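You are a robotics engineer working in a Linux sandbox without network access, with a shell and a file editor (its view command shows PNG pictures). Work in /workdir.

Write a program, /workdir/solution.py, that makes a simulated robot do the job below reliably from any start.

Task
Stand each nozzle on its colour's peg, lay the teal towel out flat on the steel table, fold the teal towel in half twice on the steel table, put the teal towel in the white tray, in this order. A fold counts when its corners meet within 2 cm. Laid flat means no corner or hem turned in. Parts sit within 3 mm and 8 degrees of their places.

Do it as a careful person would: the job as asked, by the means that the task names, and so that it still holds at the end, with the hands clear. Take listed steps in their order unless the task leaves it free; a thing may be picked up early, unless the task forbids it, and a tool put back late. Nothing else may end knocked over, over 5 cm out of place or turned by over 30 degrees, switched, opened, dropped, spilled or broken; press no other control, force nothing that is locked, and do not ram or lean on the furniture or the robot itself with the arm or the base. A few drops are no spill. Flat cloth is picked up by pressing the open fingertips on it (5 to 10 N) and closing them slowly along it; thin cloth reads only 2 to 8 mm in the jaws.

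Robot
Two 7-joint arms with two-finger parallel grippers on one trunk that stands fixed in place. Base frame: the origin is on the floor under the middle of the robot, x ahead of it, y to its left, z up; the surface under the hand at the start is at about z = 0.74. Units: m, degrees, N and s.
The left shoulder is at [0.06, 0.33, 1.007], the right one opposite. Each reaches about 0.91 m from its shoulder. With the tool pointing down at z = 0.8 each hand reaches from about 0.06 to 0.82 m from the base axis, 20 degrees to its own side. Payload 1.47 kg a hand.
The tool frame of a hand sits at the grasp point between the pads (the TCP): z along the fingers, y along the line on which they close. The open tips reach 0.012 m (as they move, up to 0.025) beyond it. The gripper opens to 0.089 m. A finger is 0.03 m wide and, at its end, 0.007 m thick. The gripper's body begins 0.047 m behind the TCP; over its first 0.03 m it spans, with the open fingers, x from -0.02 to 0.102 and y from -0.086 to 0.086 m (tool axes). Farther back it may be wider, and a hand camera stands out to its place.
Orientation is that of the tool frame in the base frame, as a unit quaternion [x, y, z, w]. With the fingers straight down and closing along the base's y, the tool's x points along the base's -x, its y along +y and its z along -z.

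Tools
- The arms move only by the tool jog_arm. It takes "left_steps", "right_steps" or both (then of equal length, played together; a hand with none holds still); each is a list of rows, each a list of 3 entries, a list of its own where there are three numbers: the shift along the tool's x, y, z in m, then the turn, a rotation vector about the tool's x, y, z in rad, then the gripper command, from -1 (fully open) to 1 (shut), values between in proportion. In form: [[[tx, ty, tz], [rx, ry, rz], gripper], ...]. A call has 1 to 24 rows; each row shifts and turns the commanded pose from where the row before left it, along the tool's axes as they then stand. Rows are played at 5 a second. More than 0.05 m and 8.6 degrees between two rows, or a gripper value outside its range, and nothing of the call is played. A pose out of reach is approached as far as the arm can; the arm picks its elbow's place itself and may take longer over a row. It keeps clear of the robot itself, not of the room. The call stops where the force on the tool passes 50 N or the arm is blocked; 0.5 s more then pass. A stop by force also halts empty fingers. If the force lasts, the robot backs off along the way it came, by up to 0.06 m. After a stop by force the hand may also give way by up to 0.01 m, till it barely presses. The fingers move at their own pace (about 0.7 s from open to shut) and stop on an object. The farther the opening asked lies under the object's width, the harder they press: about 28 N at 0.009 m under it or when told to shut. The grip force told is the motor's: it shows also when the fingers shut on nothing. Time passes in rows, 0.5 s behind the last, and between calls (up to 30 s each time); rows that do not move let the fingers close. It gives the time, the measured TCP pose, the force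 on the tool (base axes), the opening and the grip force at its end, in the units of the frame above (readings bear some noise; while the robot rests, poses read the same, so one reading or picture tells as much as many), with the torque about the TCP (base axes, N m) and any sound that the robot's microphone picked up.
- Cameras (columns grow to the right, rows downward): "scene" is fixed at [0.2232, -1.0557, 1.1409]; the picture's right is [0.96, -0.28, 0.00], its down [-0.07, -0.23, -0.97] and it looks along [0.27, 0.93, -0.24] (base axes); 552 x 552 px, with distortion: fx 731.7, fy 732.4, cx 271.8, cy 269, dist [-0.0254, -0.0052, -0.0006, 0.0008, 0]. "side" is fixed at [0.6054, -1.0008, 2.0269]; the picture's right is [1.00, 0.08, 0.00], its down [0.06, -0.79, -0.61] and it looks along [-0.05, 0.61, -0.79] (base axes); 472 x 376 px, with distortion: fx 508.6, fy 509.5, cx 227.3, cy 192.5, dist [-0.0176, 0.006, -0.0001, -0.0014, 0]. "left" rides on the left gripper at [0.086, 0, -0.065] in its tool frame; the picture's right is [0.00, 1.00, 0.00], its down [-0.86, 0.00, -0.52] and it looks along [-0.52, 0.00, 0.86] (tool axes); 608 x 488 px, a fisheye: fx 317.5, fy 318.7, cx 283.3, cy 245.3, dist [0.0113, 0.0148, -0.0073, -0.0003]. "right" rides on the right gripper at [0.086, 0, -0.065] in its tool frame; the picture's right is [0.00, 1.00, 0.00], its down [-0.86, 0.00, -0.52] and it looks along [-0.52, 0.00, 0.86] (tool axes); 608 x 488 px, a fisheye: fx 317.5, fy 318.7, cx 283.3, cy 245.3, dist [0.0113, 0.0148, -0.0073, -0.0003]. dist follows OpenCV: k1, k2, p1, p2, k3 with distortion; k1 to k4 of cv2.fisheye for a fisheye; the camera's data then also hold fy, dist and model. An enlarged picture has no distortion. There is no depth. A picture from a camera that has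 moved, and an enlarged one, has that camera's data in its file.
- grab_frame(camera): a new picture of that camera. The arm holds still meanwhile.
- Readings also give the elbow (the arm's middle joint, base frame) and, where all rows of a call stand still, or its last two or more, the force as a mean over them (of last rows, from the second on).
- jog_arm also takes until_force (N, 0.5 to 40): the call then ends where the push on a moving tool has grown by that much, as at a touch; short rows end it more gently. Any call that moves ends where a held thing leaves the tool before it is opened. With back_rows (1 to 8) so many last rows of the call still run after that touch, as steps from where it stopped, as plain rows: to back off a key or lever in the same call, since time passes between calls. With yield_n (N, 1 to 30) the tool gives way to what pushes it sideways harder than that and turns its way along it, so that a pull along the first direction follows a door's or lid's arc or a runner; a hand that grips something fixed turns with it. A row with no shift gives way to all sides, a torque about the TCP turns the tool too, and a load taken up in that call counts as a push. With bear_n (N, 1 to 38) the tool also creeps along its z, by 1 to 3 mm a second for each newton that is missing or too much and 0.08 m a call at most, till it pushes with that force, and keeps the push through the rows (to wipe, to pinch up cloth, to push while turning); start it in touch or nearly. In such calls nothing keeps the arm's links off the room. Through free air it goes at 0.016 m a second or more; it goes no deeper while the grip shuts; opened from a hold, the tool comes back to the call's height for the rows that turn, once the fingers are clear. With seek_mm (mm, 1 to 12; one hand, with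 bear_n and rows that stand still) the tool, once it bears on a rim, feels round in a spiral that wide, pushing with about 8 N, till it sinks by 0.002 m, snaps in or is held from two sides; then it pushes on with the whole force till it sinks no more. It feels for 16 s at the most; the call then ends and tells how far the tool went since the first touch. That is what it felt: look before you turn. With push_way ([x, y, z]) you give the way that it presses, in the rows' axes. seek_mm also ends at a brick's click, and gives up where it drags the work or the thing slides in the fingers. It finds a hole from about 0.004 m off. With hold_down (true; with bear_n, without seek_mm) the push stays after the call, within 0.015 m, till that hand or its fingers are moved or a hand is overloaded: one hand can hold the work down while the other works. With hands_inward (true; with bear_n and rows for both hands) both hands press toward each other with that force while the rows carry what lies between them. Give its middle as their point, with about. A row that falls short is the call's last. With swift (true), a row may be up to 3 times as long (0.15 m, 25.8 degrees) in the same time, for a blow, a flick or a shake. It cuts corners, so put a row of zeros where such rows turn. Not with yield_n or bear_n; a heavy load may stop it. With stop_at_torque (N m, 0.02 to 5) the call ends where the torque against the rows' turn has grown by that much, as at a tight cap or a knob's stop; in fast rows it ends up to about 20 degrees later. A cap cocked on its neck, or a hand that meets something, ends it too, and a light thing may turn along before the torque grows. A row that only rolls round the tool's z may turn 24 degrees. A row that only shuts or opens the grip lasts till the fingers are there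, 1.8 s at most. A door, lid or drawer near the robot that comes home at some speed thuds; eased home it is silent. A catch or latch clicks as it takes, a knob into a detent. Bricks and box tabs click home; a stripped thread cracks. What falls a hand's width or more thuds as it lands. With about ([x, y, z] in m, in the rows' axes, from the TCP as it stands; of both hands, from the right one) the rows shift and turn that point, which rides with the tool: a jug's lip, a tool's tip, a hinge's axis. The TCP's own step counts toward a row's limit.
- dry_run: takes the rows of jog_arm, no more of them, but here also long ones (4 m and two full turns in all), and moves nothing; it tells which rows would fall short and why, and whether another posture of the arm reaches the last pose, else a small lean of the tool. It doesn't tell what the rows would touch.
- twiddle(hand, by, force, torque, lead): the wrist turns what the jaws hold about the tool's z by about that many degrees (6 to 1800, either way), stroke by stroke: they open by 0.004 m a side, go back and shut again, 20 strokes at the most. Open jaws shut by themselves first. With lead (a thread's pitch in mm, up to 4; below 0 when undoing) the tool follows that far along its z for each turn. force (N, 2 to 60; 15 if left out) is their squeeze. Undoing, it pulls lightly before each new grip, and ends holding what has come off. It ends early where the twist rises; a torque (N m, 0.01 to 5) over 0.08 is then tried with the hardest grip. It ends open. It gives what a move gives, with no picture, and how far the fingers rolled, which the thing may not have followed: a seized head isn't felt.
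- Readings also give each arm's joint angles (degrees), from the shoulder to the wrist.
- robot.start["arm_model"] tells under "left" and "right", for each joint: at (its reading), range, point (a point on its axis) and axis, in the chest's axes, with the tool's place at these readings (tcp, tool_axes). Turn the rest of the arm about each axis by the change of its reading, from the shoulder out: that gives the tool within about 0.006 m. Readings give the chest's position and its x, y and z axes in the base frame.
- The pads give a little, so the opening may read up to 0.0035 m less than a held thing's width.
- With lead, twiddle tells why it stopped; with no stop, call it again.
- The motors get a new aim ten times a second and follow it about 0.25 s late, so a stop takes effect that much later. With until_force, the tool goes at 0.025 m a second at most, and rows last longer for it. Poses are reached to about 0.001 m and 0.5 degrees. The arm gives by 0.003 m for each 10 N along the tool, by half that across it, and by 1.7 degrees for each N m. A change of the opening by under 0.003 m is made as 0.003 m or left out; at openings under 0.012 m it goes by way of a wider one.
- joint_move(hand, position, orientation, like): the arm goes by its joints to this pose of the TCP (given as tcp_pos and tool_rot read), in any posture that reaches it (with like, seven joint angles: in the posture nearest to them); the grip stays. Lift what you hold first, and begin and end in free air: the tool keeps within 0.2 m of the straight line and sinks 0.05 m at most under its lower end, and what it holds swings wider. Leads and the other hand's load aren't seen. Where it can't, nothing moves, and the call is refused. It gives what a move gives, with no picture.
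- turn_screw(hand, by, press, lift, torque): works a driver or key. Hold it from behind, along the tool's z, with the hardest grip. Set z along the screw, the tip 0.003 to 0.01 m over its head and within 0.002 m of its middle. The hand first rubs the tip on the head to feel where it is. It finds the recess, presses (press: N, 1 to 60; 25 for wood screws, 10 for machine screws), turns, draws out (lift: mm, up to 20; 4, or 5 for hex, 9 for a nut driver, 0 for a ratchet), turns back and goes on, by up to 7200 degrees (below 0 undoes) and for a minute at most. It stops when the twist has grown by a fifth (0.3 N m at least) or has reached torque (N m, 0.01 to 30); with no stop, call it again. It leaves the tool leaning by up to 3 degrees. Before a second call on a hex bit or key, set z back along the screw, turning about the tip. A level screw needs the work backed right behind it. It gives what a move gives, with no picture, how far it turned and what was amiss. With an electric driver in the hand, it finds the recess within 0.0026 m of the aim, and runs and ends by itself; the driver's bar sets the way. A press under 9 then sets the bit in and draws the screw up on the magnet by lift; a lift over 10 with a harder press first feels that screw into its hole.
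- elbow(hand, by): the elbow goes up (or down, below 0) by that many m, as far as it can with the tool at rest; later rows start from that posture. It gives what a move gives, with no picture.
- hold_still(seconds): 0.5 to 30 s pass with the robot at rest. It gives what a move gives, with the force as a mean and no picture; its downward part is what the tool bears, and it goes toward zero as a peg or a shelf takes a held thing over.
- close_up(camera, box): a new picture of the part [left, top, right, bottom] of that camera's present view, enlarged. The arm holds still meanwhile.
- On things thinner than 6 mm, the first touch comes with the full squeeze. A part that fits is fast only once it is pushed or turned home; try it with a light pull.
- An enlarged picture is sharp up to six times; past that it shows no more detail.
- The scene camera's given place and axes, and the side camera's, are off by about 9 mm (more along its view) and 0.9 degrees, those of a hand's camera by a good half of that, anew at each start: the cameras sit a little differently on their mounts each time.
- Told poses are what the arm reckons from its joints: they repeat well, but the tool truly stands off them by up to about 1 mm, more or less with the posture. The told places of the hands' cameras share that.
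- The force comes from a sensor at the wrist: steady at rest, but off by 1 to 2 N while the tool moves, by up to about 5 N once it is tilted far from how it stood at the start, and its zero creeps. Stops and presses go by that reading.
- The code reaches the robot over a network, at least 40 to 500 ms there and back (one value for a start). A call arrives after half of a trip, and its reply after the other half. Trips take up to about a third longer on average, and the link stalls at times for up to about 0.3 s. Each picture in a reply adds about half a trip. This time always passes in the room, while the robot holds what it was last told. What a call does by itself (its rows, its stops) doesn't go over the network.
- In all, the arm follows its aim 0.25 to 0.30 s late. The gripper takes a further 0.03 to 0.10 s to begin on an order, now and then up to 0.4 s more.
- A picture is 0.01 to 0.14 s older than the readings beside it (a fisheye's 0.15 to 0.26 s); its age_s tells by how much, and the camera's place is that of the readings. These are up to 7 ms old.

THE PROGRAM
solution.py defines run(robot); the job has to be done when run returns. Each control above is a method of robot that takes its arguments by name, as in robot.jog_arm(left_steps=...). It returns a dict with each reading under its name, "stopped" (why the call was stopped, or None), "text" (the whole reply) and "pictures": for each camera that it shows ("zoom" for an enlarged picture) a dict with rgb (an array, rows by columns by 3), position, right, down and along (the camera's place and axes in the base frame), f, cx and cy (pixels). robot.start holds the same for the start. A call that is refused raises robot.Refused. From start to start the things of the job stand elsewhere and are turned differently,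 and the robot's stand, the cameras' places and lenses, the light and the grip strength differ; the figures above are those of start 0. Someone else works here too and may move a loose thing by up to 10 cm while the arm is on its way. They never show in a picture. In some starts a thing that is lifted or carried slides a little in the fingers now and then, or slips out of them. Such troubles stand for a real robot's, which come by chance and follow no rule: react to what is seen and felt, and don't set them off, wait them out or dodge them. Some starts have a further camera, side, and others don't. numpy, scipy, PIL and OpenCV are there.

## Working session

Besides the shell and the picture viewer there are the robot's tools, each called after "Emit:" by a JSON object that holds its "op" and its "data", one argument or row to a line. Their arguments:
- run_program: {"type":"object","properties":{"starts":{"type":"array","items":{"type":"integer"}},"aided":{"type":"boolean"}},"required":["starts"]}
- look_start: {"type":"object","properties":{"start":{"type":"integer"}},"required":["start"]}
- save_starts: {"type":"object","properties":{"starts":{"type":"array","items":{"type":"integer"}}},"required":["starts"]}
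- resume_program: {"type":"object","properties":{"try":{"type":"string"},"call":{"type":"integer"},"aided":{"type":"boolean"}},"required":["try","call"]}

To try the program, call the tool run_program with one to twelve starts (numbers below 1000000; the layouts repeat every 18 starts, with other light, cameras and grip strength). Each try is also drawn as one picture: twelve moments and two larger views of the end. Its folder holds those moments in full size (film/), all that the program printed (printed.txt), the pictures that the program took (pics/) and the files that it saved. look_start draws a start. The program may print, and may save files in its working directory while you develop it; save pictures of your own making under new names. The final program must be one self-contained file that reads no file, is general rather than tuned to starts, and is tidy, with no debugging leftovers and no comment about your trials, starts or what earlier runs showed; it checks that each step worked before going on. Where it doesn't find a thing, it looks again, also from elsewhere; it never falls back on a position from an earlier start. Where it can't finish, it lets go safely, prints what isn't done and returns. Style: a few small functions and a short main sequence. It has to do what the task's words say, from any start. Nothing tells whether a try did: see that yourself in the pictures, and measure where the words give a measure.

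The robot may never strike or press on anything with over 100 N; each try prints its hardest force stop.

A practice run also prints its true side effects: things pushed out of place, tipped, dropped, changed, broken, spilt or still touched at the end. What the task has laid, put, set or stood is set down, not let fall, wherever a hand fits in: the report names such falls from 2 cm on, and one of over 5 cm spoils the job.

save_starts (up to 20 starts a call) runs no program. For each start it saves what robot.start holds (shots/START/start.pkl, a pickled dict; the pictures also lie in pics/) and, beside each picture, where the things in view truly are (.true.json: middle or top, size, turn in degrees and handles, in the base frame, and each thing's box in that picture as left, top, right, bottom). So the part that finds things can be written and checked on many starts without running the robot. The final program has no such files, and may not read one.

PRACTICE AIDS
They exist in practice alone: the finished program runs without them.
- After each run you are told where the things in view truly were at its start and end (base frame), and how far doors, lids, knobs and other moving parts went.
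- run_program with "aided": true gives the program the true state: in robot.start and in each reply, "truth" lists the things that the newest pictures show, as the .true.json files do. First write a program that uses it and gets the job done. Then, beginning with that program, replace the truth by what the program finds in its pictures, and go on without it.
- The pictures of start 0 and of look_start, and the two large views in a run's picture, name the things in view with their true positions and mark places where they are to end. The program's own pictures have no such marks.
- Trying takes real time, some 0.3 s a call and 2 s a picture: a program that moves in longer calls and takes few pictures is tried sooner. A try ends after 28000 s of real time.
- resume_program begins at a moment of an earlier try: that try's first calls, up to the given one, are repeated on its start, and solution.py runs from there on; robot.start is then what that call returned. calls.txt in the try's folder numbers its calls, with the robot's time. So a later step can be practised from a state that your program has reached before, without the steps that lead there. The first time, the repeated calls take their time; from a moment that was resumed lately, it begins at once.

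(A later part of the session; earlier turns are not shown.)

```bash
cd /workdir/dev; cat p5_see.py p6_cloth.py
```

```text
# ---------------------------------------------------------------- seeing the towel and the tray

CELL = 0.002
GRID = np.stack(np.meshgrid(np.arange(0.2, 1.1, CELL), np.arange(-0.7, 0.7, CELL), indexing="ij"), -1)
CLOTH_Z = TABLE + 0.002
Tip = namedtuple("Tip", "place inward flaw")
Hem = namedtuple("Hem", "left right inward flaw")


def look_down(rig, bench, shift):
    """Both cameras' views of the middle of the table."""
    x, y = bench.front + 0.10 + shift[0], bench.middle + shift[1]
    rig.move({hand: [rig.pose(hand, (x, y + 0.15 * side, 1.05), yaw=180 * side, lean=(20, -8 * side), gap=OPEN)]
              for hand, side in SIDE.items()}, swift=True)
    return [rig.look(hand) for hand in HANDS]


def cloth_in(view, points):
    return view.sample(view.mask("teal").astype(np.float32), points, CLOTH_Z) > 0.5


class Towel:
    """The towel's outline on the table top, as far as all views agree on it."""

    def __init__(self, views):
        self.views = views
        seen = np.all([cloth_in(view, GRID) for view in views], 0).astype(np.uint8)
        outlines = cv2.findContours(seen, cv2.RETR_EXTERNAL, cv2.CHAIN_APPROX_NONE)[0]
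        outline = max(outlines, key=cv2.contourArea, default=np.zeros((1, 1, 2), np.int32))
        self.mask = cv2.drawContours(np.zeros_like(seen), [outline], 0, 1, cv2.FILLED)
        self.outline = GRID[outline[:, 0, 1], outline[:, 0, 0]]
        self.area = self.mask.sum() * CELL ** 2
        centre, size, turn = cv2.minAreaRect((self.outline * 1000).astype(np.float32))
        self.centre, self.size = np.array(centre) / 1000, np.sort(size)[::-1] / 1000
        self.along = heading((turn + 90 * (size[0] < size[1])) % 180)       # the long side, pointing left
        self.across = np.array([self.along[1], -self.along[0]])             # the short side, pointing away

    def covers(self, points):
        cells = np.clip(np.round((points - GRID[0, 0]) / CELL).astype(int), 0, np.array(self.mask.shape) - 1)
        return self.mask[cells[..., 0], cells[..., 1]] > 0

    def tips(self):
        """The outline's points; the flaw (degrees) is small for a square corner between straight hems."""
        ring = ndimage.gaussian_filter1d(self.outline, 0.8, axis=0, mode="wrap")
        run = np.cumsum(distance(ring, np.roll(ring, 1, 0)))
        marks = np.arange(0, run[-1], CELL)
        ring = np.stack([np.interp(marks, run, part, period=run[-1]) for part in ring.T], 1) if len(marks) else ring
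        ahead, behind = (np.array([bearing(np.roll(ring, way * count, 0) - ring) for count in (6, 12, 20)]) for way in (-1, 1))
        angles = (behind - ahead) % 360
        sharpness = angles[:2].mean(0)
        tips = []
        for i in np.flatnonzero((sharpness == ndimage.minimum_filter1d(sharpness, 21, mode="wrap")) & (angles[1] < 135)):
            bends = sum(abs(wrapped(leg[0, i] - leg[2, i])) for leg in (ahead, behind))
            flaw = np.abs(angles[:, i] - [104, 97, 94]).mean() + 0.5 * bends
            tips.append(Tip(ring[i], heading(ahead[1, i] + angles[1, i] / 2), flaw))
        return tips

    def edge(self, point, inward):
        """Where the cloth begins on the way through a point near its outline."""
        line = point + np.arange(-0.012, 0.06, 0.001)[:, None] * inward
        return line[self.covers(line).argmax()]

    def boxed(self, left, far):
        """A point of the box around the outline; `left` and `far` run from -1 to 1."""
        return self.centre + self.size / 2 * (left, far) @ [self.along, self.across]

    def corner(self, left, far):
        """Where a corner of the whole towel belongs, going by its near hem, and the way there from the outline."""
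        place = self.boxed(0, -1) + (left * LENGTH / 2, (far > 0) * WIDTH) @ np.array([self.along, self.across])
        place = place + 0.003 * (left * self.along + (far > 0) * self.across)
        return place, place - self.outline[distance(self.outline, place).argmin()]

    def bluntness(self, fars=(1, -1)):
        """By how much the outline falls short of the whole towel's corners."""
        return [np.linalg.norm(self.corner(left, far)[1]) for far in fars for left in (1, -1)]

    def is_open(self):
        """Whether the towel lies as a rectangle of its full length, with no more than flaps turned in."""
        return self.area > max(0.68 * LENGTH * WIDTH, 0.84 * self.size.prod()) and abs(self.size[0] - LENGTH) < 0.035

    def hem_from(self, tip, way):
        """The long hem that leaves a corner to its left (`way` 1) or right (-1), if one lies free there."""
        offsets = self.outline - tip.place
        turns = wrapped(bearing(offsets) - bearing(tip.inward) - 45 * way)
        near = (np.abs(turns) < 20) & (np.abs(np.linalg.norm(offsets, axis=1) - 0.07) < 0.04)
        if tip.flaw > 35 or near.sum() < 20:
            return None
        along, outward = heading(bearing(tip.inward) + 45 * way + np.median(turns[near]) + np.array([0, 90 * way]))
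        close = offsets[np.abs(offsets @ outward) < 0.04]
        along, outward = heading(bearing(close[(close @ (along + 0.8 * outward)).argmax()]) + np.array([0, 90 * way]))
        length = (close @ along).max()
        ends = sorted([tip.place, tip.place + length * along], key=lambda end: -end[1])
        inside, outside = (self.covers(np.linspace(*ends, 20)[2:-2] + off * outward).mean() for off in (-0.02, 0.02))
        if 0.31 < length < LENGTH + 0.02 and inside > 0.9 and outside < 0.7:
            return Hem(*ends, -outward, tip.flaw + 200 * abs(length - LENGTH) + 20 * outside)
        return None

    def long_hems(self, far):
        """The long hems that lie free on the towel's far (1) or near (-1) side, the clearest first."""
        if self.is_open():
            return [Hem(self.boxed(1, far), self.boxed(-1, far), -far * self.across, 0)]
        hems = [hem for tip in self.tips() for way in (1, -1) if (hem := self.hem_from(tip, way)) and far * hem.inward[0] < 0]
        return sorted(hems, key=lambda hem: hem.flaw)


class Tray:
    """The tray, found by the thin bright line of its rim."""

    def __init__(self, view):
        level = np.log(view.sample(view.balanced.mean(-1), GRID, RIM_Z) + 0.05)
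        lines = np.minimum(cv2.morphologyEx(level, cv2.MORPH_TOPHAT, np.ones((5, 5), np.uint8)), 0.15)
        lines = cv2.GaussianBlur(lines - cv2.blur(lines, (9, 9)), (0, 0), 0.8)
        score, self.centre, self.turn = max((self.match(lines, turn) for turn in np.arange(-45, 46, 1.5)),
                                            key=lambda match: match[0])
        self.found = score > 0.022
        self.score = score  #D

    @staticmethod
    def axes(turn):
        return heading(np.array([turn, turn + 90]))

    def match(self, lines, turn):
        corners = np.array([[1, 1], [1, -1], [-1, -1], [-1, 1]]) * TRAY / 2 @ self.axes(turn)
        cells = np.round((corners[:, ::-1] / CELL + 92) * 16).astype(np.int32)
        stencil = cv2.polylines(np.zeros((185, 185), np.uint8), [cells], True, 255, 1, cv2.LINE_AA, 4).astype(np.float32)
        scores = cv2.filter2D(lines, -1, stencil / stencil.sum(), borderType=cv2.BORDER_CONSTANT)
        return scores.max(), GRID[np.unravel_index(scores.argmax(), scores.shape)], turn

    def outside(self, points):
        """How far points lie outside the rim; below 0 inside it."""
        return (np.abs((points - self.centre) @ self.axes(self.turn).T) - TRAY / 2).max(-1)


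# ---------------------------------------------------------------- handling cloth

TOUCH_Z = TABLE + TIPS          # TCP height at which the fingertips meet the table
# `closing` and `camera` are the bearings of the jaws' line and, roughly, of the side that the camera is to be on.
# The hand moves by `drift` while the jaws close from `gap`; `tilt` raises the fingertip that `closing` points to.
Grip = namedtuple("Grip", "place closing camera gap drift tilt", defaults=(0, 0.04, np.zeros(2), 0))


def grip_pose(rig, hand, grip, z):
    """The pose for a grip, leaning only about the jaws' line so that both fingertips stay level."""
    point, closing, tilt = (*grip.place, TOUCH_Z), grip.closing, grip.tilt * heading(grip.closing)
    need = reaching_lean(hand, point) * (not reaches(hand, point, tilt))
    if need.any():
        closing = bearing(need) + 90 + np.clip(wrapped(closing - bearing(need) - 90, 180), -55, 55)
    yaws = SIDE[hand] * ((SIDE[hand] * (closing + 90) - 25) % 180 + np.array([25, 205]))
    yaw = max((yaw for yaw in yaws if abs(yaw) < 305), key=lambda yaw: -heading(yaw) @ heading(grip.camera))
    lean = tilt + (heading(yaw) * (need @ need) / (need @ heading(yaw)) if need.any() else 0)
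    return rig.pose(hand, grip.place - TIPS * np.sin(np.radians(lean)), z, yaw, lean, grip.gap)


def can_pinch(bench, tray, hand, grip):
    """Whether the hand reaches the place, with its fingertips on the table and clear of the rack and the tray's rim."""
    prints = grip.place + np.array(list(itertools.product((-1, 1), repeat=2))) * (grip.gap / 2 + 0.007, 0.015) @ Tray.axes(grip.closing)
    outside = tray.outside(prints)
    return (prints[:, 0].min() > bench.front - 0.01 and np.linalg.norm(reaching_lean(hand, (*grip.place, TOUCH_Z))) < 22
            and (not tray.found or outside.min() > 0.005 or outside.max() < -0.005)
            and min(distance(prints, peg).min() for peg in bench.pegs.values()) > 0.037)


def holds(rig, hand):
    return rig.aim[hand][6] == 0 and rig.width(hand) > 0.0007


def still_there(rig, hand, towel, place):
    patch = place + np.stack(np.meshgrid(*[np.arange(-0.04, 0.041, CELL)] * 2), -1)
    changed = np.mean(cloth_in(rig.look(hand), patch) != towel.covers(patch))
    note("  changed", hand, changed)  #D
    return changed < 0.25


def pinch(rig, towel, grips, least=0.0007):
    """Press the open fingertips on the cloth, close them along it and lift a little; tells whether all hold so much."""
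    above = {hand: grip_pose(rig, hand, grip, TOUCH_Z + 0.09) for hand, grip in grips.items()}
    rig.move({hand: [pose] for hand, pose in above.items()}, swift=True)
    if not all(distance(rig.place(hand), above[hand][:3]) < 0.006 and still_there(rig, hand, towel, grip.place)
               for hand, grip in grips.items()):
        return False
    rig.move({hand: [rig.pose(hand, z=TOUCH_Z + 0.02)] for hand in grips})
    rig.move({hand: [rig.pose(hand, z=TOUCH_Z - 0.003)] for hand in grips}, until_force=12)
    note("  press", [(rig.aim[hand].round(3), rig.force(hand)[2]) for hand in grips])  #D
    if all(rig.place(hand)[2] < TOUCH_Z + 0.016 for hand in grips):
        strokes = {hand: [rig.pose(hand, rig.aim[hand][:2] + share * grip.drift, rig.aim[hand][2] - 0.001 * share, gap=(1 - share) * grip.gap)
                          for share in np.linspace(0, 1, 8)] for hand, grip in grips.items()}
        rig.move({hand: stroke[1:] + stroke[-1:] for hand, stroke in strokes.items()})
        note("  closed", [(rig.width(hand), rig.force(hand)) for hand in grips])  #D
        if min(rig.width(hand) for hand in grips) > least:
            rig.move({hand: [rig.pose(hand, z=rig.aim[hand][2] + 0.02)] for hand in grips}, step=0.01)
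            note("  lifted", [rig.width(hand) for hand in grips])  #D
            zoom(grips)  #D
            if all(holds(rig, hand) for hand in grips):
                return True
        else: note("  thin", [rig.width(hand) for hand in grips])  #D
        rig.move({hand: stroke[::-1] for hand, stroke in strokes.items()})      # stroke the pleats out again
    let_go(rig, grips, max(grip.gap for grip in grips.values()))
    return False


def let_go(rig, hands, gap=0.035):
    rig.move({hand: [rig.pose(hand, gap=gap)] for hand in hands})
    rig.move({hand: [rig.pose(hand, z=max(rig.aim[hand][2] + 0.03, TOUCH_Z + 0.09))] for hand in hands})


def park(rig, bench, hand):
    rig.move({hand: [rig.pose(hand, (0.38, bench.middle + 0.37 * SIDE[hand], 1.08), yaw=180 * SIDE[hand], lean=(0, 0))]},
             swift=True)


def span_of(rig):
    return distance(rig.place("left"), rig.place("right"))


def carry(rig, span, y, stations, yaws=None, **options):
    """Move both hands abreast, `span` apart about y, through (x, height) stations; tells whether both still hold."""
    rig.move({hand: [rig.reaching(hand, (x, y + SIDE[hand] * span / 2, TOUCH_Z + height), yaw=yaws and yaws[hand])
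                     for x, height in stations] for hand in HANDS}, **options)
    return all(holds(rig, hand) for hand in HANDS)


def trail(rig, bench, hand, yaw=None):
    """Hang the towel from one pinch and draw it across the table, so that its farthest corner trails behind."""
    side = SIDE[hand]
    rig.move({OTHER[hand]: [rig.pose(OTHER[hand], z=max(rig.aim[OTHER[hand]][2], 0.9), gap=OPEN)]})
    park(rig, bench, OTHER[hand])
    start = np.array([bench.front + 0.13, np.clip(-0.15 * side, bench.middle - 0.15, bench.middle + 0.15), TOUCH_Z + 0.47])
    rig.move({hand: [rig.pose(hand, z=max(rig.aim[hand][2], TOUCH_Z + 0.15)), rig.reaching(hand, start, yaw=yaw)]})
    hang("hung", rig, hand)  #D
    if holds(rig, hand):
        rest, swung = rig.pose(hand), rig.pose(hand, start + [-0.03, 0.12 * side, 0.03])
        rig.play({hand: [swung, swung, rest, rest] * 2 + [swung, rest] * 3 + [rest] * 4}, swift=True)
        hang("shaken", rig, hand)  #D
    rig.move({hand: [rig.reaching(hand, start + (x, y * side, z)) for x, y, z in ((0.05, 0.15, -0.12), (0.13, 0.4, -0.24))]})


def put_down(rig, bench, hand):
    """End a trail: lower the pinch to the table and let go of it."""
    rig.move({hand: [rig.reaching(hand, (bench.front + 0.28, bench.middle + 0.17 * SIDE[hand], TOUCH_Z + 0.02))]})
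    let_go(rig, [hand])
    park(rig, bench, hand)


def set_down(rig, bench):
    """Bring whatever cloth is still held down onto the middle of the table, and let go of it."""
    hands = [hand for hand in HANDS if holds(rig, hand)]
    if len(hands) == 2:
        carry(rig, min(span_of(rig), 0.3), bench.middle, [(bench.front + 0.2, 0.01)])
    elif hands:
        trail(rig, bench, hands[0])
        put_down(rig, bench, hands[0])
    let_go(rig, HANDS)


# ---------------------------------------------------------------- the tray

def look_at_tray(rig, bench):
    for x, y in ((0.11, -0.27), (0.16, -0.17), (0.05, -0.33)):
        rig.go("right", (bench.front + x, bench.middle + y, 1.04), yaw=-180, lean=(20, 0), gap=OPEN, swift=True)
        view = rig.look("right")
        tray = Tray(view)
        note("tray", tray.score, tray.centre, tray.turn, truth("tray"))  #D
        if tray.found:
            return tray, view
    raise Unfinished("the tray was not found")


def slide_tray(rig, bench, tray, shift, turn):
    """Take the tray by the middle of its left rim, slide it along y and turn it."""
    start, end = (tray.centre + [0, y] + TRAY[1] / 2 * heading(tray.turn + angle + 90) for y, angle in ((0, 0), (shift, turn)))
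    z = TOUCH_Z + 0.01
    rig.move({"right": [grip_pose(rig, "right", Grip(start, tray.turn + 90, gap=0.026), z + 0.07)]}, swift=True)
    rig.go("right", z=z + 0.022)
    if rig.go("right", z=z, until_force=5) and rig.go("right", gap=0) and holds(rig, "right"):
        rig.go("right", end, yaw=rig.aim["right"][3] + turn, until_force=8)
        bench.tray_moved += np.array([shift, turn]) * min(1, distance(start, rig.place("right")[:2]) / distance(start, end))
    note("  rim", rig.width("right"), rig.force("right"), bench.tray_moved)  #D
    let_go(rig, ["right"], 0.026)


def tray_overlap(bench, tray):
    """How far the tray reaches into the place where the towel is to be spread."""
    return tray.centre[1] + TRAY / 2 @ np.abs(Tray.axes(tray.turn)[:, 1]) - (bench.middle - LENGTH / 2 - 0.04)


def make_room(rig, bench):
    for _ in range(4):
        tray, _ = look_at_tray(rig, bench)
        if tray_overlap(bench, tray) < 0.015:
            return
        park(rig, bench, "left")
        slide_tray(rig, bench, tray, min(bench.middle - LENGTH / 2 - 0.04 - TRAY[1] / 2 - tray.centre[1], -0.002), -tray.turn)


def put_tray_back(rig, bench, towel):
    """Undo the robot's own moves of the tray, as far as the towel leaves room."""
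    for _ in range(3):
        tray, _ = look_at_tray(rig, bench)
        shift = min(-bench.tray_moved[0], tray.outside(towel.outline).min() - 0.045)
        if shift < 0.012:
            return
        slide_tray(rig, bench, tray, shift, -bench.tray_moved[1])
```

```bash
cd /workdir/dev; cat p7_spread.py p8_fold.py p9_main.py; cat dbg.py build.py
```

```text
# ---------------------------------------------------------------- spreading the towel

# (x from the table's front edge, height): the edge strokes the trailing cloth smooth as it is drawn up over it.
OVER_EDGE = ((-0.04, 0.33), (-0.04, 0.13), (0.05, 0.09))
LANDING = ((-0.075, 0.07), (-0.015, 0.03), (0, 0.008))       # (x from the end, height)
BLUNT = 0.0145                  # an outline that falls shorter of a corner than this has something turned in there


def tip_grip(tip, way):
    """A pleat just inside a corner, closing along the hem on one side of it (`way` 1 or -1)."""
    return Grip(tip.place + 0.03 * heading(bearing(tip.inward) + 12 * way), bearing(tip.inward) + 45 * way, bearing(-tip.inward))


def pinch_tip(rig, towel, hand, tip, way):
    """Pinch a corner; gives the yaw at which the cloth leaves the jaws toward the other hand, or None."""
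    if not pinch(rig, towel, {hand: tip_grip(tip, way)}):
        return None
    yaw = SIDE[hand] * (rig.aim[hand][3] - bearing(tip.inward)) - 90
    return SIDE[hand] * np.clip(wrapped(yaw - 165) + 165, 60, 280)


def first_tip(bench, tray, towel, tried):
    """What looks most like a corner, or else the cloth's middle: (hand, tip, way)."""
    depth = ndimage.distance_transform_edt(towel.mask * (GRID[..., 0] > bench.front))
    middle = Tip(GRID[np.unravel_index(depth.argmax(), depth.shape)] - [0.03, 0], heading(0), 60)
    options = [(tip.flaw + 30 * distance(tip.place, SHOULDER[hand][:2]) + 25 * sum(distance(p, tip.place) < 0.03 for p in tried)
                + way * (-1) ** len(tried), hand, tip, way) for tip in [*towel.tips(), middle] for hand in HANDS for way in (1, -1)
               if can_pinch(bench, tray, hand, tip_grip(tip, way))]
    if not options:
        raise Unfinished("no part of the towel is within reach")
    return min(options, key=lambda option: option[0])[1:]


def take_trailing_tip(rig, bench, tray, hand):
    """Pinch the corner that trails behind the other hand; gives the yaw as pinch_tip does, or None."""
    anchor = rig.place(OTHER[hand])[:2]
    for way in (1, -1, 1):
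        rig.go(hand, (bench.front + 0.05, bench.middle + 0.12 * SIDE[hand], 1.02), yaw=180 * SIDE[hand], lean=(20, 0),
               gap=OPEN, swift=True)
        towel = Towel([rig.look(hand)])
        tips = [tip for tip in towel.tips() if can_pinch(bench, tray, hand, tip_grip(tip, way))
                and SIDE[hand] * (tip.place[1] - anchor[1]) > 0.1]
        tip = max(tips, key=lambda tip: distance(tip.place, anchor) - 0.0007 * tip.flaw, default=None)
        plan_image("next", towel, bench, [tip.place] if tip else [])  #D
        note("next", hand, tip, tip and distance(tip.place, anchor), tip and true_index(tip.place))  #D
        if tip is None or not holds(rig, OTHER[hand]) or distance(tip_grip(tip, way).place, anchor) < 0.16:
            return None
        if yaw := pinch_tip(rig, towel, hand, tip, way):
            return yaw
    return None


def stretch_and_lay(rig, bench, yaws, end, slack, least=0):
    """Lift the towel by both pinches, draw it taut and lay it down so far from the edge; tells whether both kept hold."""
    station = [(bench.front + 0.12, 0.33)]
    rig.move({hand: [rig.pose(hand, z=max(rig.aim[hand][2], TOUCH_Z + 0.08))] for hand in HANDS})
    if carry(rig, max(least - 0.02, 0.22), bench.middle, station, yaws) and carry(rig, 0.46, bench.middle, station, until_force=2.5):
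        note("taut", span_of(rig), least, rig.force("left"), rig.force("right"), rig.width("left"), rig.width("right"))  #D
        span = max(span_of(rig), least) - slack
        stations = [(bench.front + x, height) for x, height in OVER_EDGE] + [(bench.front + end + x, height) for x, height in LANDING]
        if all(carry(rig, span, bench.middle, part, step=step)
               for part, step in ((stations[:2], 0.045), (stations[2:-1], 0.03), (stations[-1:], 0.012))):
            return True
    note("LOST", span_of(rig), rig.width("left"), rig.width("right"))  #D
    set_down(rig, bench)
    return False


def lay_by_diagonal(rig, bench, tray, towel, tried):
    """Take a corner and the one that trails behind it; laid down by these two, the towel shows a long hem."""
    first, tip, way = first_tip(bench, tray, towel, tried)
    note("first", first, tip, true_index(tip.place))  #D
    tried.append(tip.place)
    park(rig, bench, OTHER[first])
    yaws = {first: pinch_tip(rig, towel, first, tip, way)}
    if not yaws[first]:
        return
    trail(rig, bench, first, yaws[first])
    yaws[OTHER[first]] = holds(rig, first) and take_trailing_tip(rig, bench, tray, OTHER[first])
    if not yaws[OTHER[first]]:
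        park(rig, bench, OTHER[first])
        put_down(rig, bench, first)
    elif stretch_and_lay(rig, bench, yaws, 0.255, 0.02):
        let_go(rig, HANDS)


def hem_grips(bench, tray, towel, hem):
    """A pleat at each end of a long hem, as near as the hands can get; None if they cannot take it."""
    along, grips = unit(hem.left - hem.right), {}
    for hand, end in zip(HANDS, (hem.left, hem.right)):
        inward = -SIDE[hand] * along
        side = towel.edge(end + 0.018 * hem.inward, inward) - 0.018 * hem.inward
        options = (Grip(towel.edge(side + inset * inward, hem.inward) + 0.014 * hem.inward, bearing(along), drift=0.02 * inward)
                   for inset in (0.032, 0.045, 0.06))
        grips[hand] = next((grip for grip in options if can_pinch(bench, tray, hand, grip)), None)
    return grips if all(grips.values()) and abs(bearing(along) - 90) < 50 else None


def lay_by_hem(rig, bench, tray, towel, far):
    """Lift the towel by a long hem, lay it down with the other hem trailing and stroke the pleats out.

    Taken by its near hem the towel turns over, and that hem comes down as a flap on top.
    """
    grips = next(filter(None, (hem_grips(bench, tray, towel, hem) for hem in towel.long_hems(far))), None)
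    note("hem", far, grips and [true_index(g.place) for g in grips.values()])  #D
    if not (grips and pinch(rig, towel, grips)):
        return
    turn = 90 - bearing(grips["right"].drift)
    yaws = {hand: SIDE[hand] * np.clip(SIDE[hand] * (rig.aim[hand][3] + turn), 30, 305) for hand in HANDS}
    if not stretch_and_lay(rig, bench, yaws, 0.275 if far > 0 else 0.22, 0.008, span_of(rig)):
        return
    zoom(HANDS)  #D
    strokes = {}
    for hand, grip in grips.items():
        start = rig.aim[hand][:2] + TIPS * np.sin(np.radians(rig.aim[hand][4:6]))
        strokes[hand] = [grip_pose(rig, hand, Grip(start + [0, SIDE[hand] * travel], 90, gap=gap), TOUCH_Z - 0.002)
                         for travel, gap in [(0, 0), *np.linspace((0, 0), (0.024, grip.gap), 6)]]
    rig.move(strokes)
    let_go(rig, HANDS, grips["left"].gap)


def plough_pose(rig, hand, start, way, gap, height):
    """The jaws open by `gap` along `way`, the rear fingertip at `start` and this high, the front one a little higher."""
    tilt = VARIANT["tilt"]
    tips = TIPS - 0.059 + np.sqrt(0.059 ** 2 - (gap / 2 - 0.0075) ** 2) + gap / 2 * np.radians(tilt)
    return grip_pose(rig, hand, Grip(start + gap / 2 * way, bearing(way), gap=gap, tilt=tilt), TABLE + tips + height)


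def plough(rig, bench, tray, towel, far):
    """Push out what lies turned over on top at a hem's corners: one finger pins the cloth while the other opens."""
    strokes = {}
    for hand, side in SIDE.items():
        place, lack = towel.corner(side, far)
        way = far * towel.across if far * unit(lack) @ towel.across > 0.82 else unit(lack)
        depth, inward = lack @ way, -side * towel.along - far * towel.across
        start = place - lack - (depth + 0.012) * way + 0.016 * (inward - (inward @ way) * way)
        gap = min(2 * depth + 0.035, 0.085)
        while gap > 0.03 and not can_pinch(bench, tray, hand, Grip(start + gap / 2 * way, bearing(way), gap=gap)):
            gap -= 0.005
        if BLUNT < np.linalg.norm(lack) < 0.09 and gap > 0.03:
            strokes[hand] = start, way, gap
    note("plough", far, strokes)  #D
    if strokes:
        for height, options in ((0.07, {"swift": True}), (0.02, {}), (-0.003, {"step": 0.006})):
            rig.move({hand: [plough_pose(rig, hand, start, way, 0, height)] for hand, (start, way, _) in strokes.items()}, **options)
        note("  pinned", [rig.force(hand) for hand in strokes])  #D
        rig.move({hand: [plough_pose(rig, hand, start, way, share * gap, -0.003) for share in np.linspace(0.1, 1, 10)]
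                  for hand, (start, way, gap) in strokes.items()})
        note("  ploughed", [rig.force(hand) for hand in strokes])  #D
        rig.move({hand: [rig.pose(hand, z=TOUCH_Z + 0.08)] for hand in strokes})


def lies_flat(bench, tray, towel, slack):
    """Whether the towel shows its whole size and four corners, on the bare table."""
    return (np.abs(towel.size - [LENGTH, WIDTH]).max() < slack and max(towel.bluntness()) < slack
            and towel.area > 0.94 * towel.size.prod() and towel.along[1] > 0.8 and towel.outline[:, 0].min() > bench.front - 0.005
            and min(distance(towel.outline, peg).min() for peg in bench.pegs.values()) > 0.024
            and (not tray.found or tray.outside(towel.outline).min() > 0))


def find_towel(rig, bench):
    """The towel and the tray as both hands see them; where they see no cloth, they look from elsewhere."""
    for shift in ((0, 0), (0.12, 0), (0, 0.1), (0, -0.12)):
        views = look_down(rig, bench, shift)
        towel = Towel(views)
        if towel.area > 0.005:
            return towel, Tray(views[1])
    raise Unfinished("the towel was not found on the table")


def next_move(towel, moves):
    """What to do to the towel as it lies, after these moves since it was last hung from a corner."""
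    flips = moves.count("flip")
    lately = list(itertools.takewhile(lambda move: move != "flip", reversed(moves)))
    if not towel.is_open():
        return "flip" if moves and flips < 3 and towel.long_hems(-1) else "diagonal"
    if max(towel.bluntness([1])) > BLUNT:
        if lately.count("plough far") < 3:
            return "plough far"
    elif lately[:1] == ["smooth"] and max(towel.bluntness([-1])) > BLUNT + 0.003 and "plough near" not in lately:
        return "plough near"
    elif lately.count("smooth") < 3:
        return "smooth"
    return "flip" if flips < 5 else "diagonal"


def spread(rig, bench):
    """Work on the towel, a move at a time, till it lies flat."""
    tried, moves = [], []
    for _ in range(60):
        towel, tray = find_towel(rig, bench)
        report("spread", towel, bench)  #D
        if moves[-1:] == ["smooth"] and lies_flat(bench, tray, towel, BLUNT + 0.0015 * (moves[-2:] == ["smooth"] * 2)):
            return towel
        if _ROB.last["clock"] > VARIANT["limit"]: raise Unfinished("time")  #D
        if tray.found and tray_overlap(bench, tray) > 0.03 and tray.outside(towel.outline).min() > 0.01:
            make_room(rig, bench)
            continue
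        move = next_move(towel, moves)
        if move == "diagonal":
            moves.clear()
            lay_by_diagonal(rig, bench, tray, towel, tried)
        elif move in ("flip", "smooth"):
            lay_by_hem(rig, bench, tray, towel, 1 if move == "smooth" else -1)
        else:
            plough(rig, bench, tray, towel, 1 if move == "plough far" else -1)
        moves.append(move)
    raise Unfinished("the towel could not be laid flat")


# ---------------------------------------------------------------- folding
# A fold is made by lifting the towel at its middle, so that both halves hang, and drawing it down onto the table.

TWO_LAYERS = 0.0033             # the jaws read more than this on a pleat of two layers


def ridge_track(rig, hand, start, way, yaw, stations):
    """Poses that draw a pinched ridge along `way`, through (travel, height, lean of the hand ahead) stations."""
    points = [(*(start + travel * way), TOUCH_Z + height) for travel, height, _ in stations]
    return [rig.pose(hand, point, yaw=yaw, lean=reaching_lean(hand, point) - tilt * way)
            for point, (_, _, tilt) in zip(points, stations)]


def fold_along(rig, bench, starts, way, yaw, stations):
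    """Lift the pinched ridge, take it to {hand: start}, draw it down there and let go of it."""
    tracks = {hand: ridge_track(rig, hand, start, way, yaw * SIDE[hand], stations) for hand, start in starts.items()}
    rig.move({hand: [rig.pose(hand, z=track[0][2]), track[0]] for hand, track in tracks.items()}, step=0.03)
    if all(holds(rig, hand) for hand in starts):
        rig.move({hand: track[1:] for hand, track in tracks.items()}, step=0.02)
    if not all(holds(rig, hand) for hand in starts):
        return set_down(rig, bench)
    rig.move({hand: [rig.pose(hand, gap=0.017)] for hand in starts})
    rig.move({hand: [rig.pose(hand, rig.aim[hand][:2] + 0.022 * way, TOUCH_Z + height) for height in (0.04, 0.09)]
              for hand in starts}, step=0.025)


def fold_lengthwise(rig, bench, tray, towel, attempt):
    """Bring the long hems together, with the fold toward the robot."""
    grips = {}
    for hand, side in SIDE.items():
        middle = np.mean([towel.edge(towel.boxed(0.75 * side, far), -far * towel.across) for far in (1, -1)], 0)
        end = towel.edge(middle + 0.125 * side * towel.size[0] * towel.along, -side * towel.along)
        options = (Grip(end - inset * side * towel.along, bearing(towel.across), 90 * side)
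                   for inset in np.array([0.022, 0.04, 0.06]) + 0.008 * attempt)
        grips[hand] = next((grip for grip in options if can_pinch(bench, tray, hand, grip)), None)
    if all(grips.values()) and pinch(rig, towel, grips):
        x, half = max(0.53, bench.front + 0.06) + 0.185, span_of(rig) / 2
        fold_along(rig, bench, {hand: np.array([x, bench.middle + side * half]) for hand, side in SIDE.items()}, heading(180), 270,
                   [(0, 0.135, 0), (0.01, 0.12, 5), (0.09, 0.085, 14), (0.17, 0.03, 18), (0.185, 0.014, 20)])


def fold_across(rig, bench, tray, towel, attempt):
    """Bring the strip's ends together, with the fold toward the tray."""
    middle = np.mean([towel.edge(towel.boxed(side, 0.5), -side * towel.along) for side in (1, -1)], 0)
    offset = (VARIANT["offset"], 0.005, 0.035, -0.01)[attempt]            # toward the open side: the inner layer stays in
    place = middle - (towel.size[1] / 4 - offset) * towel.across
    park(rig, bench, "left")
    if pinch(rig, towel, {"right": Grip(place, bearing(towel.along))}, TWO_LAYERS if attempt < 3 else 0.001):
        fold_along(rig, bench, {"right": np.array([bench.front + 0.18, bench.middle + 0.185])}, heading(-90), 180,
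                   [(0, 0.18, 0), (0.09, 0.15, 5), (0.18, 0.11, 15), (0.26, 0.04, 30), (0.29, 0.014, 35)])


def measures(towel, length, width, slack):
    return np.abs(towel.size - [length, width]).max() < slack and towel.area > 0.88 * towel.size.prod()


def fold_twice(rig, bench, towel):
    """Fold the flat towel, checking its outline after each fold; gives the packet, or None if a fold went wrong."""
    tray = Tray(towel.views[1])
    for fold, before, after in ((fold_lengthwise, (LENGTH, WIDTH), (LENGTH, WIDTH / 2)),
                                (fold_across, (LENGTH, WIDTH / 2), (LENGTH / 2, WIDTH / 2))):
        for attempt in range(4):
            fold(rig, bench, tray, towel, attempt)
            towel, tray = find_towel(rig, bench)
            report("fold1" if fold is fold_lengthwise else "fold2", towel, bench)  #D
            if not measures(towel, *before, 0.02):
                break
        if not measures(towel, *after, VARIANT["slack"]):
            return None
    return towel


def draw_into_tray(rig, bench, tray, towel):
    """Scoop up the packet's fold and draw the packet low over the rim, so that its layers stay stacked."""
    grip = Grip(towel.edge(towel.boxed(-1, 0), towel.along) + 0.012 * towel.along, bearing(towel.along),
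                drift=0.02 * towel.along, tilt=6)
    if not (can_pinch(bench, tray, "right", grip) and pinch(rig, towel, {"right": grip})):
        return
    way, end = heading(tray.turn - 90), min(towel.size[0] / 2, 0.103) - 0.018
    begin = min((grip.place - tray.centre) @ way + 0.02, end)
    rig.go("right", z=TOUCH_Z + 0.05, step=0.02)
    stations = [(max(begin, -0.08), 0.06, 10), (max(begin, end - 0.03), 0.045, 15), (end, 0.018, 15)]
    for pose in ridge_track(rig, "right", tray.centre, way, tray.turn - 180, stations):
        if holds(rig, "right"):
            rig.move({"right": [pose]}, step=0.017)
    let_go(rig, ["right"], 0.018)


def put_in_tray(rig, bench, towel):
    park(rig, bench, "left")
    put_tray_back(rig, bench, towel)
    for attempt in range(5):
        tray, view = look_at_tray(rig, bench)
        if attempt:
            towel = Towel([view])
            report("end", towel, bench)  #D
        if tray.outside(towel.outline).max() < 0.004 + 0.002 * attempt:
            return towel
        if tray.outside(towel.centre) > 0:
            towel, _ = find_towel(rig, bench)
            park(rig, bench, "left")
        draw_into_tray(rig, bench, tray, towel)
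    raise Unfinished("the towel could not be brought wholly into the tray")


# ---------------------------------------------------------------- the job

def spread_and_fold(rig, bench):
    """Lay the towel flat and fold it; one that comes out askew is spread and folded anew."""
    make_room(rig, bench)
    for _ in range(4):
        if packet := fold_twice(rig, bench, spread(rig, bench)):
            return packet
    raise Unfinished("the towel could not be folded neatly")


def withdraw(rig, bench):
    """Put down whatever is held, and take the hands clear."""
    if bench and any(holds(rig, hand) for hand in HANDS):
        set_down(rig, bench)
    let_go(rig, HANDS)
    rig.move({hand: [HOME[hand]] for hand in HANDS}, swift=True)


def run(robot):
    choose_variant(robot)  #D
    rig, bench = Rig(robot), None
    to_do = ["nozzles on their pegs", "towel laid flat and folded twice", "towel in the tray"]
    try:
        bench = survey(rig)
        if left_over := place_nozzles(rig, bench):
            raise Unfinished("these nozzles are not seated: " + ", ".join(left_over))
        to_do.pop(0)
        packet = spread_and_fold(rig, bench)
        to_do.pop(0)
        put_in_tray(rig, bench, packet)
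        to_do.pop(0)
    except (Unfinished, robot.Refused) as reason:
        print(f"Stopped, as {reason}. Not done: {'; '.join(to_do)}.")
    withdraw(rig, bench)
    if not to_do:
        print("Done.")
import time as _time, pickle as _pickle
_LOG = []
_T0 = _time.time()
_ROB = None
def _fmt(a):
    if isinstance(a, (float, np.floating)): return f"{a:.4f}".rstrip("0")
    if isinstance(a, np.ndarray) and a.dtype.kind == "f": return str(np.round(a, 4).tolist()).replace(" ", "")
    if isinstance(a, dict): return "{" + " ".join(f"{k}:{_fmt(v)}" for k, v in a.items()) + "}"
    if isinstance(a, (list, tuple)): return "[" + ",".join(_fmt(v) for v in a) + "]"
    return str(a)
def note(*a):
    if _ROB is None: print(*map(_fmt, a)); return
    with open("log.txt", "a") as f: f.write(f"[{_ROB.n} {_ROB.last.get('clock', 0):.0f}s] " + " ".join(map(_fmt, a)) + "\n")
def truth(name):
    for t in (_ROB.last.get("truth") or [] if _ROB else []):
        if name in t["name"]: return t
def tt():
    t = truth("towel")
    return t and (t["own_corners"], t["lies_open"])
def peek(*cams):
    for c in cams:
        if c in _ROB.start["pictures"] or c == "scene": _ROB.grab_frame(camera=c)
def dump(tag, obj):
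    if _ROB is not None: _pickle.dump(obj, open(f"d{_ROB.n:03d}_{tag}.pkl", "wb"))
def dimg(tag, img):
    if _ROB is not None: cv2.imwrite(f"d{_ROB.n:03d}_{tag}.png", img)
class _Spy:
    def __init__(s, robot):
        s.robot, s.start, s.Refused, s.n, s.last = robot, robot.start, robot.Refused, 0, dict(robot.start)
    def __getattr__(s, name):
        def f(**k):
            r = getattr(s.robot, name)(**k)
            s.n += 1; s.last.update(r)
            with open("trace.txt", "a") as o:
                t = truth("towel")
                o.write(f"{s.n} {name} t={s.last['clock']} w={_time.time()-_T0:.0f} " + _fmt({a: (len(b) if a.endswith('steps') else b) for a, b in k.items()}) + " " + " ".join(f"{h[0]}:{s.last[h+'_tcp_pos']} F{s.last[h+'_wrist_force']} g{s.last[h+'_grip_width']}/{s.last[h+'_grasp_force']} e{s.last[h+'_elbow']} q{s.last[h+'_joint angles']}".replace(", ", ",") for h in HANDS if h + "_steps" in k or k.get("hand") == h) + (f" T{t['own_corners']} {t['lies_open']}".replace(", ", ",") if t and name == "grab_frame" else "") + (f" STOP {r['stopped']}" if r.get("stopped") else "") + "".join(" | " + l for l in r["text"].split("\n") if not l.startswith(("left_", "right_", "chest", "clock", "left joints allow", "right joints allow")) and name not in ("grab_frame", "close_up")) + "\n")
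            if name in ("grab_frame", "close_up") and s.last.get("truth"):
                with open("truths.txt", "a") as o: o.write(repr((s.n, s.last["truth"])) + "\n")
            return r
        return f
_run = run
def run(robot):
    global _ROB
    _ROB = _Spy(robot)
    _run(_ROB)
def plan_image(tag, towel, bench, marks=()):
    sel = (slice(int((bench.front - 0.25) / CELL), int((bench.front + 0.22) / CELL)), slice(int((bench.middle + 0.4 - 0.25 * (tag == "end")) / CELL), int((bench.middle + 1.0 - 0.25 * (tag == "end")) / CELL)))
    g = cv2.resize(GRID[sel].astype(np.float32), None, fx=1.5, fy=1.5)[::-1, ::-1].copy()
    v = towel.views[0]
    im = np.clip(v.sample(v.balanced, g, CLOTH_Z) * 170, 0, 255).astype(np.uint8)[:, :, ::-1].copy()
    px = lambda p: tuple(int(round(a)) for a in ((g[0, 0] - p[:2]) / (CELL / 1.5))[::-1])
    for p in towel.outline[::3]: cv2.circle(im, px(p), 0, (0, 255, 255), -1)
    t = tt()
    for i, k in enumerate(t[0] if t else []):
        cv2.circle(im, px(np.array(k)), 2, (0, 0, 255), -1); cv2.putText(im, str(i), px(np.array(k)), 0, 0.5, (0, 0, 255), 1)
    for p in marks: cv2.circle(im, px(np.array(p)), 6, (255, 0, 0), 1)
    dimg(tag, im)
ZOOM = [False]
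def zoom(hands, size=70):
    if not ZOOM[0]: return
    for hand in hands:
        if ZOOM[0] is not True and hand != ZOOM[0]: continue
        p = _ROB.last["pictures"].get(hand) if 0 else _ROB.start["pictures"][hand]
        cx, cy = p["cx"], p["cy"] + 35
        _ROB.close_up(camera=hand, box=[int(cx - size), int(cy - size), int(cx + size), int(cy + size)])
def flatness():
    c = np.array(tt()[0]); d = lambda i, j: round(float(distance(c[i], c[j])) * 1000)
    return f"sides {d(0,1)} {d(2,3)} | {d(1,2)} {d(0,3)} | {d(0,2)} {d(1,3)} z{((c[:,2]-0.74)*1000).round().astype(int).tolist()} open {tt()[1]}"
VARIANT = {"offset": 0.02, "slack": 0.03, "tilt": 3, "limit": 560, "seed": 0}
def ticket():
    import os
    os.makedirs("/tmp/tickets", exist_ok=True)
    for n in range(1000):
        try: os.mkdir(f"/tmp/tickets/{n}"); return n
        except FileExistsError: pass
def corner_errors(towel):
    c = np.array(tt()[0]); out = []
    for left, far in ((1, 1), (-1, 1), (1, -1), (-1, -1)):
        d = distance(c[:, :2], towel.corner(left, far)[0]); i = d.argmin()
        out.append(f"{i}:{d[i]*1000:.0f}^{(c[i,2]-0.74)*1000:.0f}")
    return "err " + " ".join(out)
def choose_variant(robot):
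    seed = int(abs(robot.start["left_tcp_pos"][0]) * 1e4) + int(abs(robot.start["right_tcp_pos"][0]) * 1e4)
    seed = VARIANT["seed"] = ticket()
    VARIANT["offset"] = (0.015, 0.028)[seed % 2]
    VARIANT["tilt"] = (1.5, 3.5)[seed // 2 % 2]
    ZOOM[0] = False
    note("VARIANT", VARIANT)
def true_index(place):
    t = tt()
    if not t: return None
    d = distance(np.array(t[0])[:, :2], place); return int(d.argmin()), round(float(d.min()), 3)
def report(tag, towel, bench):
    note(tag.upper(), flatness() if tt() else "", corner_errors(towel) if tt() and towel.is_open() else "", "| size", towel.size.round(3), "fill", round(towel.area / max(towel.size.prod(), 1e-6), 3), "blunt", (np.array(towel.bluntness()) * 1000).round().astype(int).tolist(), "flaws", [int(t.flaw) for t in towel.tips()])
    plan_image(tag, towel, bench)
    if tag != "spread" and tt(): note("   corners", tt()[0])

def hang(tag, rig, hand):
    peek("scene")
    t = tt()
    if t: note(tag, np.sort(distance(np.array(t[0]), rig.place(hand))).round(3))
import sys, glob, re
final = '--final' in sys.argv
extra = [a for a in sys.argv[1:] if a.endswith('.py')]
src = ''.join(open(f).read() for f in sorted(glob.glob('/workdir/dev/p[0-9]*.py')))
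if final:
    src = ''.join(l for l in src.splitlines(True) if not l.rstrip().endswith('#D')).rstrip() + '\n'
else:
    src += ''.join('\n' + open(f).read() for f in extra)
    if 'def run(' not in src: src += '\ndef run(robot): pass\n'
    src += '\n' + open('/workdir/dev/dbg.py').read()
    open('/workdir/dev/sol.py', 'w').write(src)
if '--lib' not in sys.argv: open('/workdir/solution.py', 'w').write(src)
compile(src, 's', 'exec')
```

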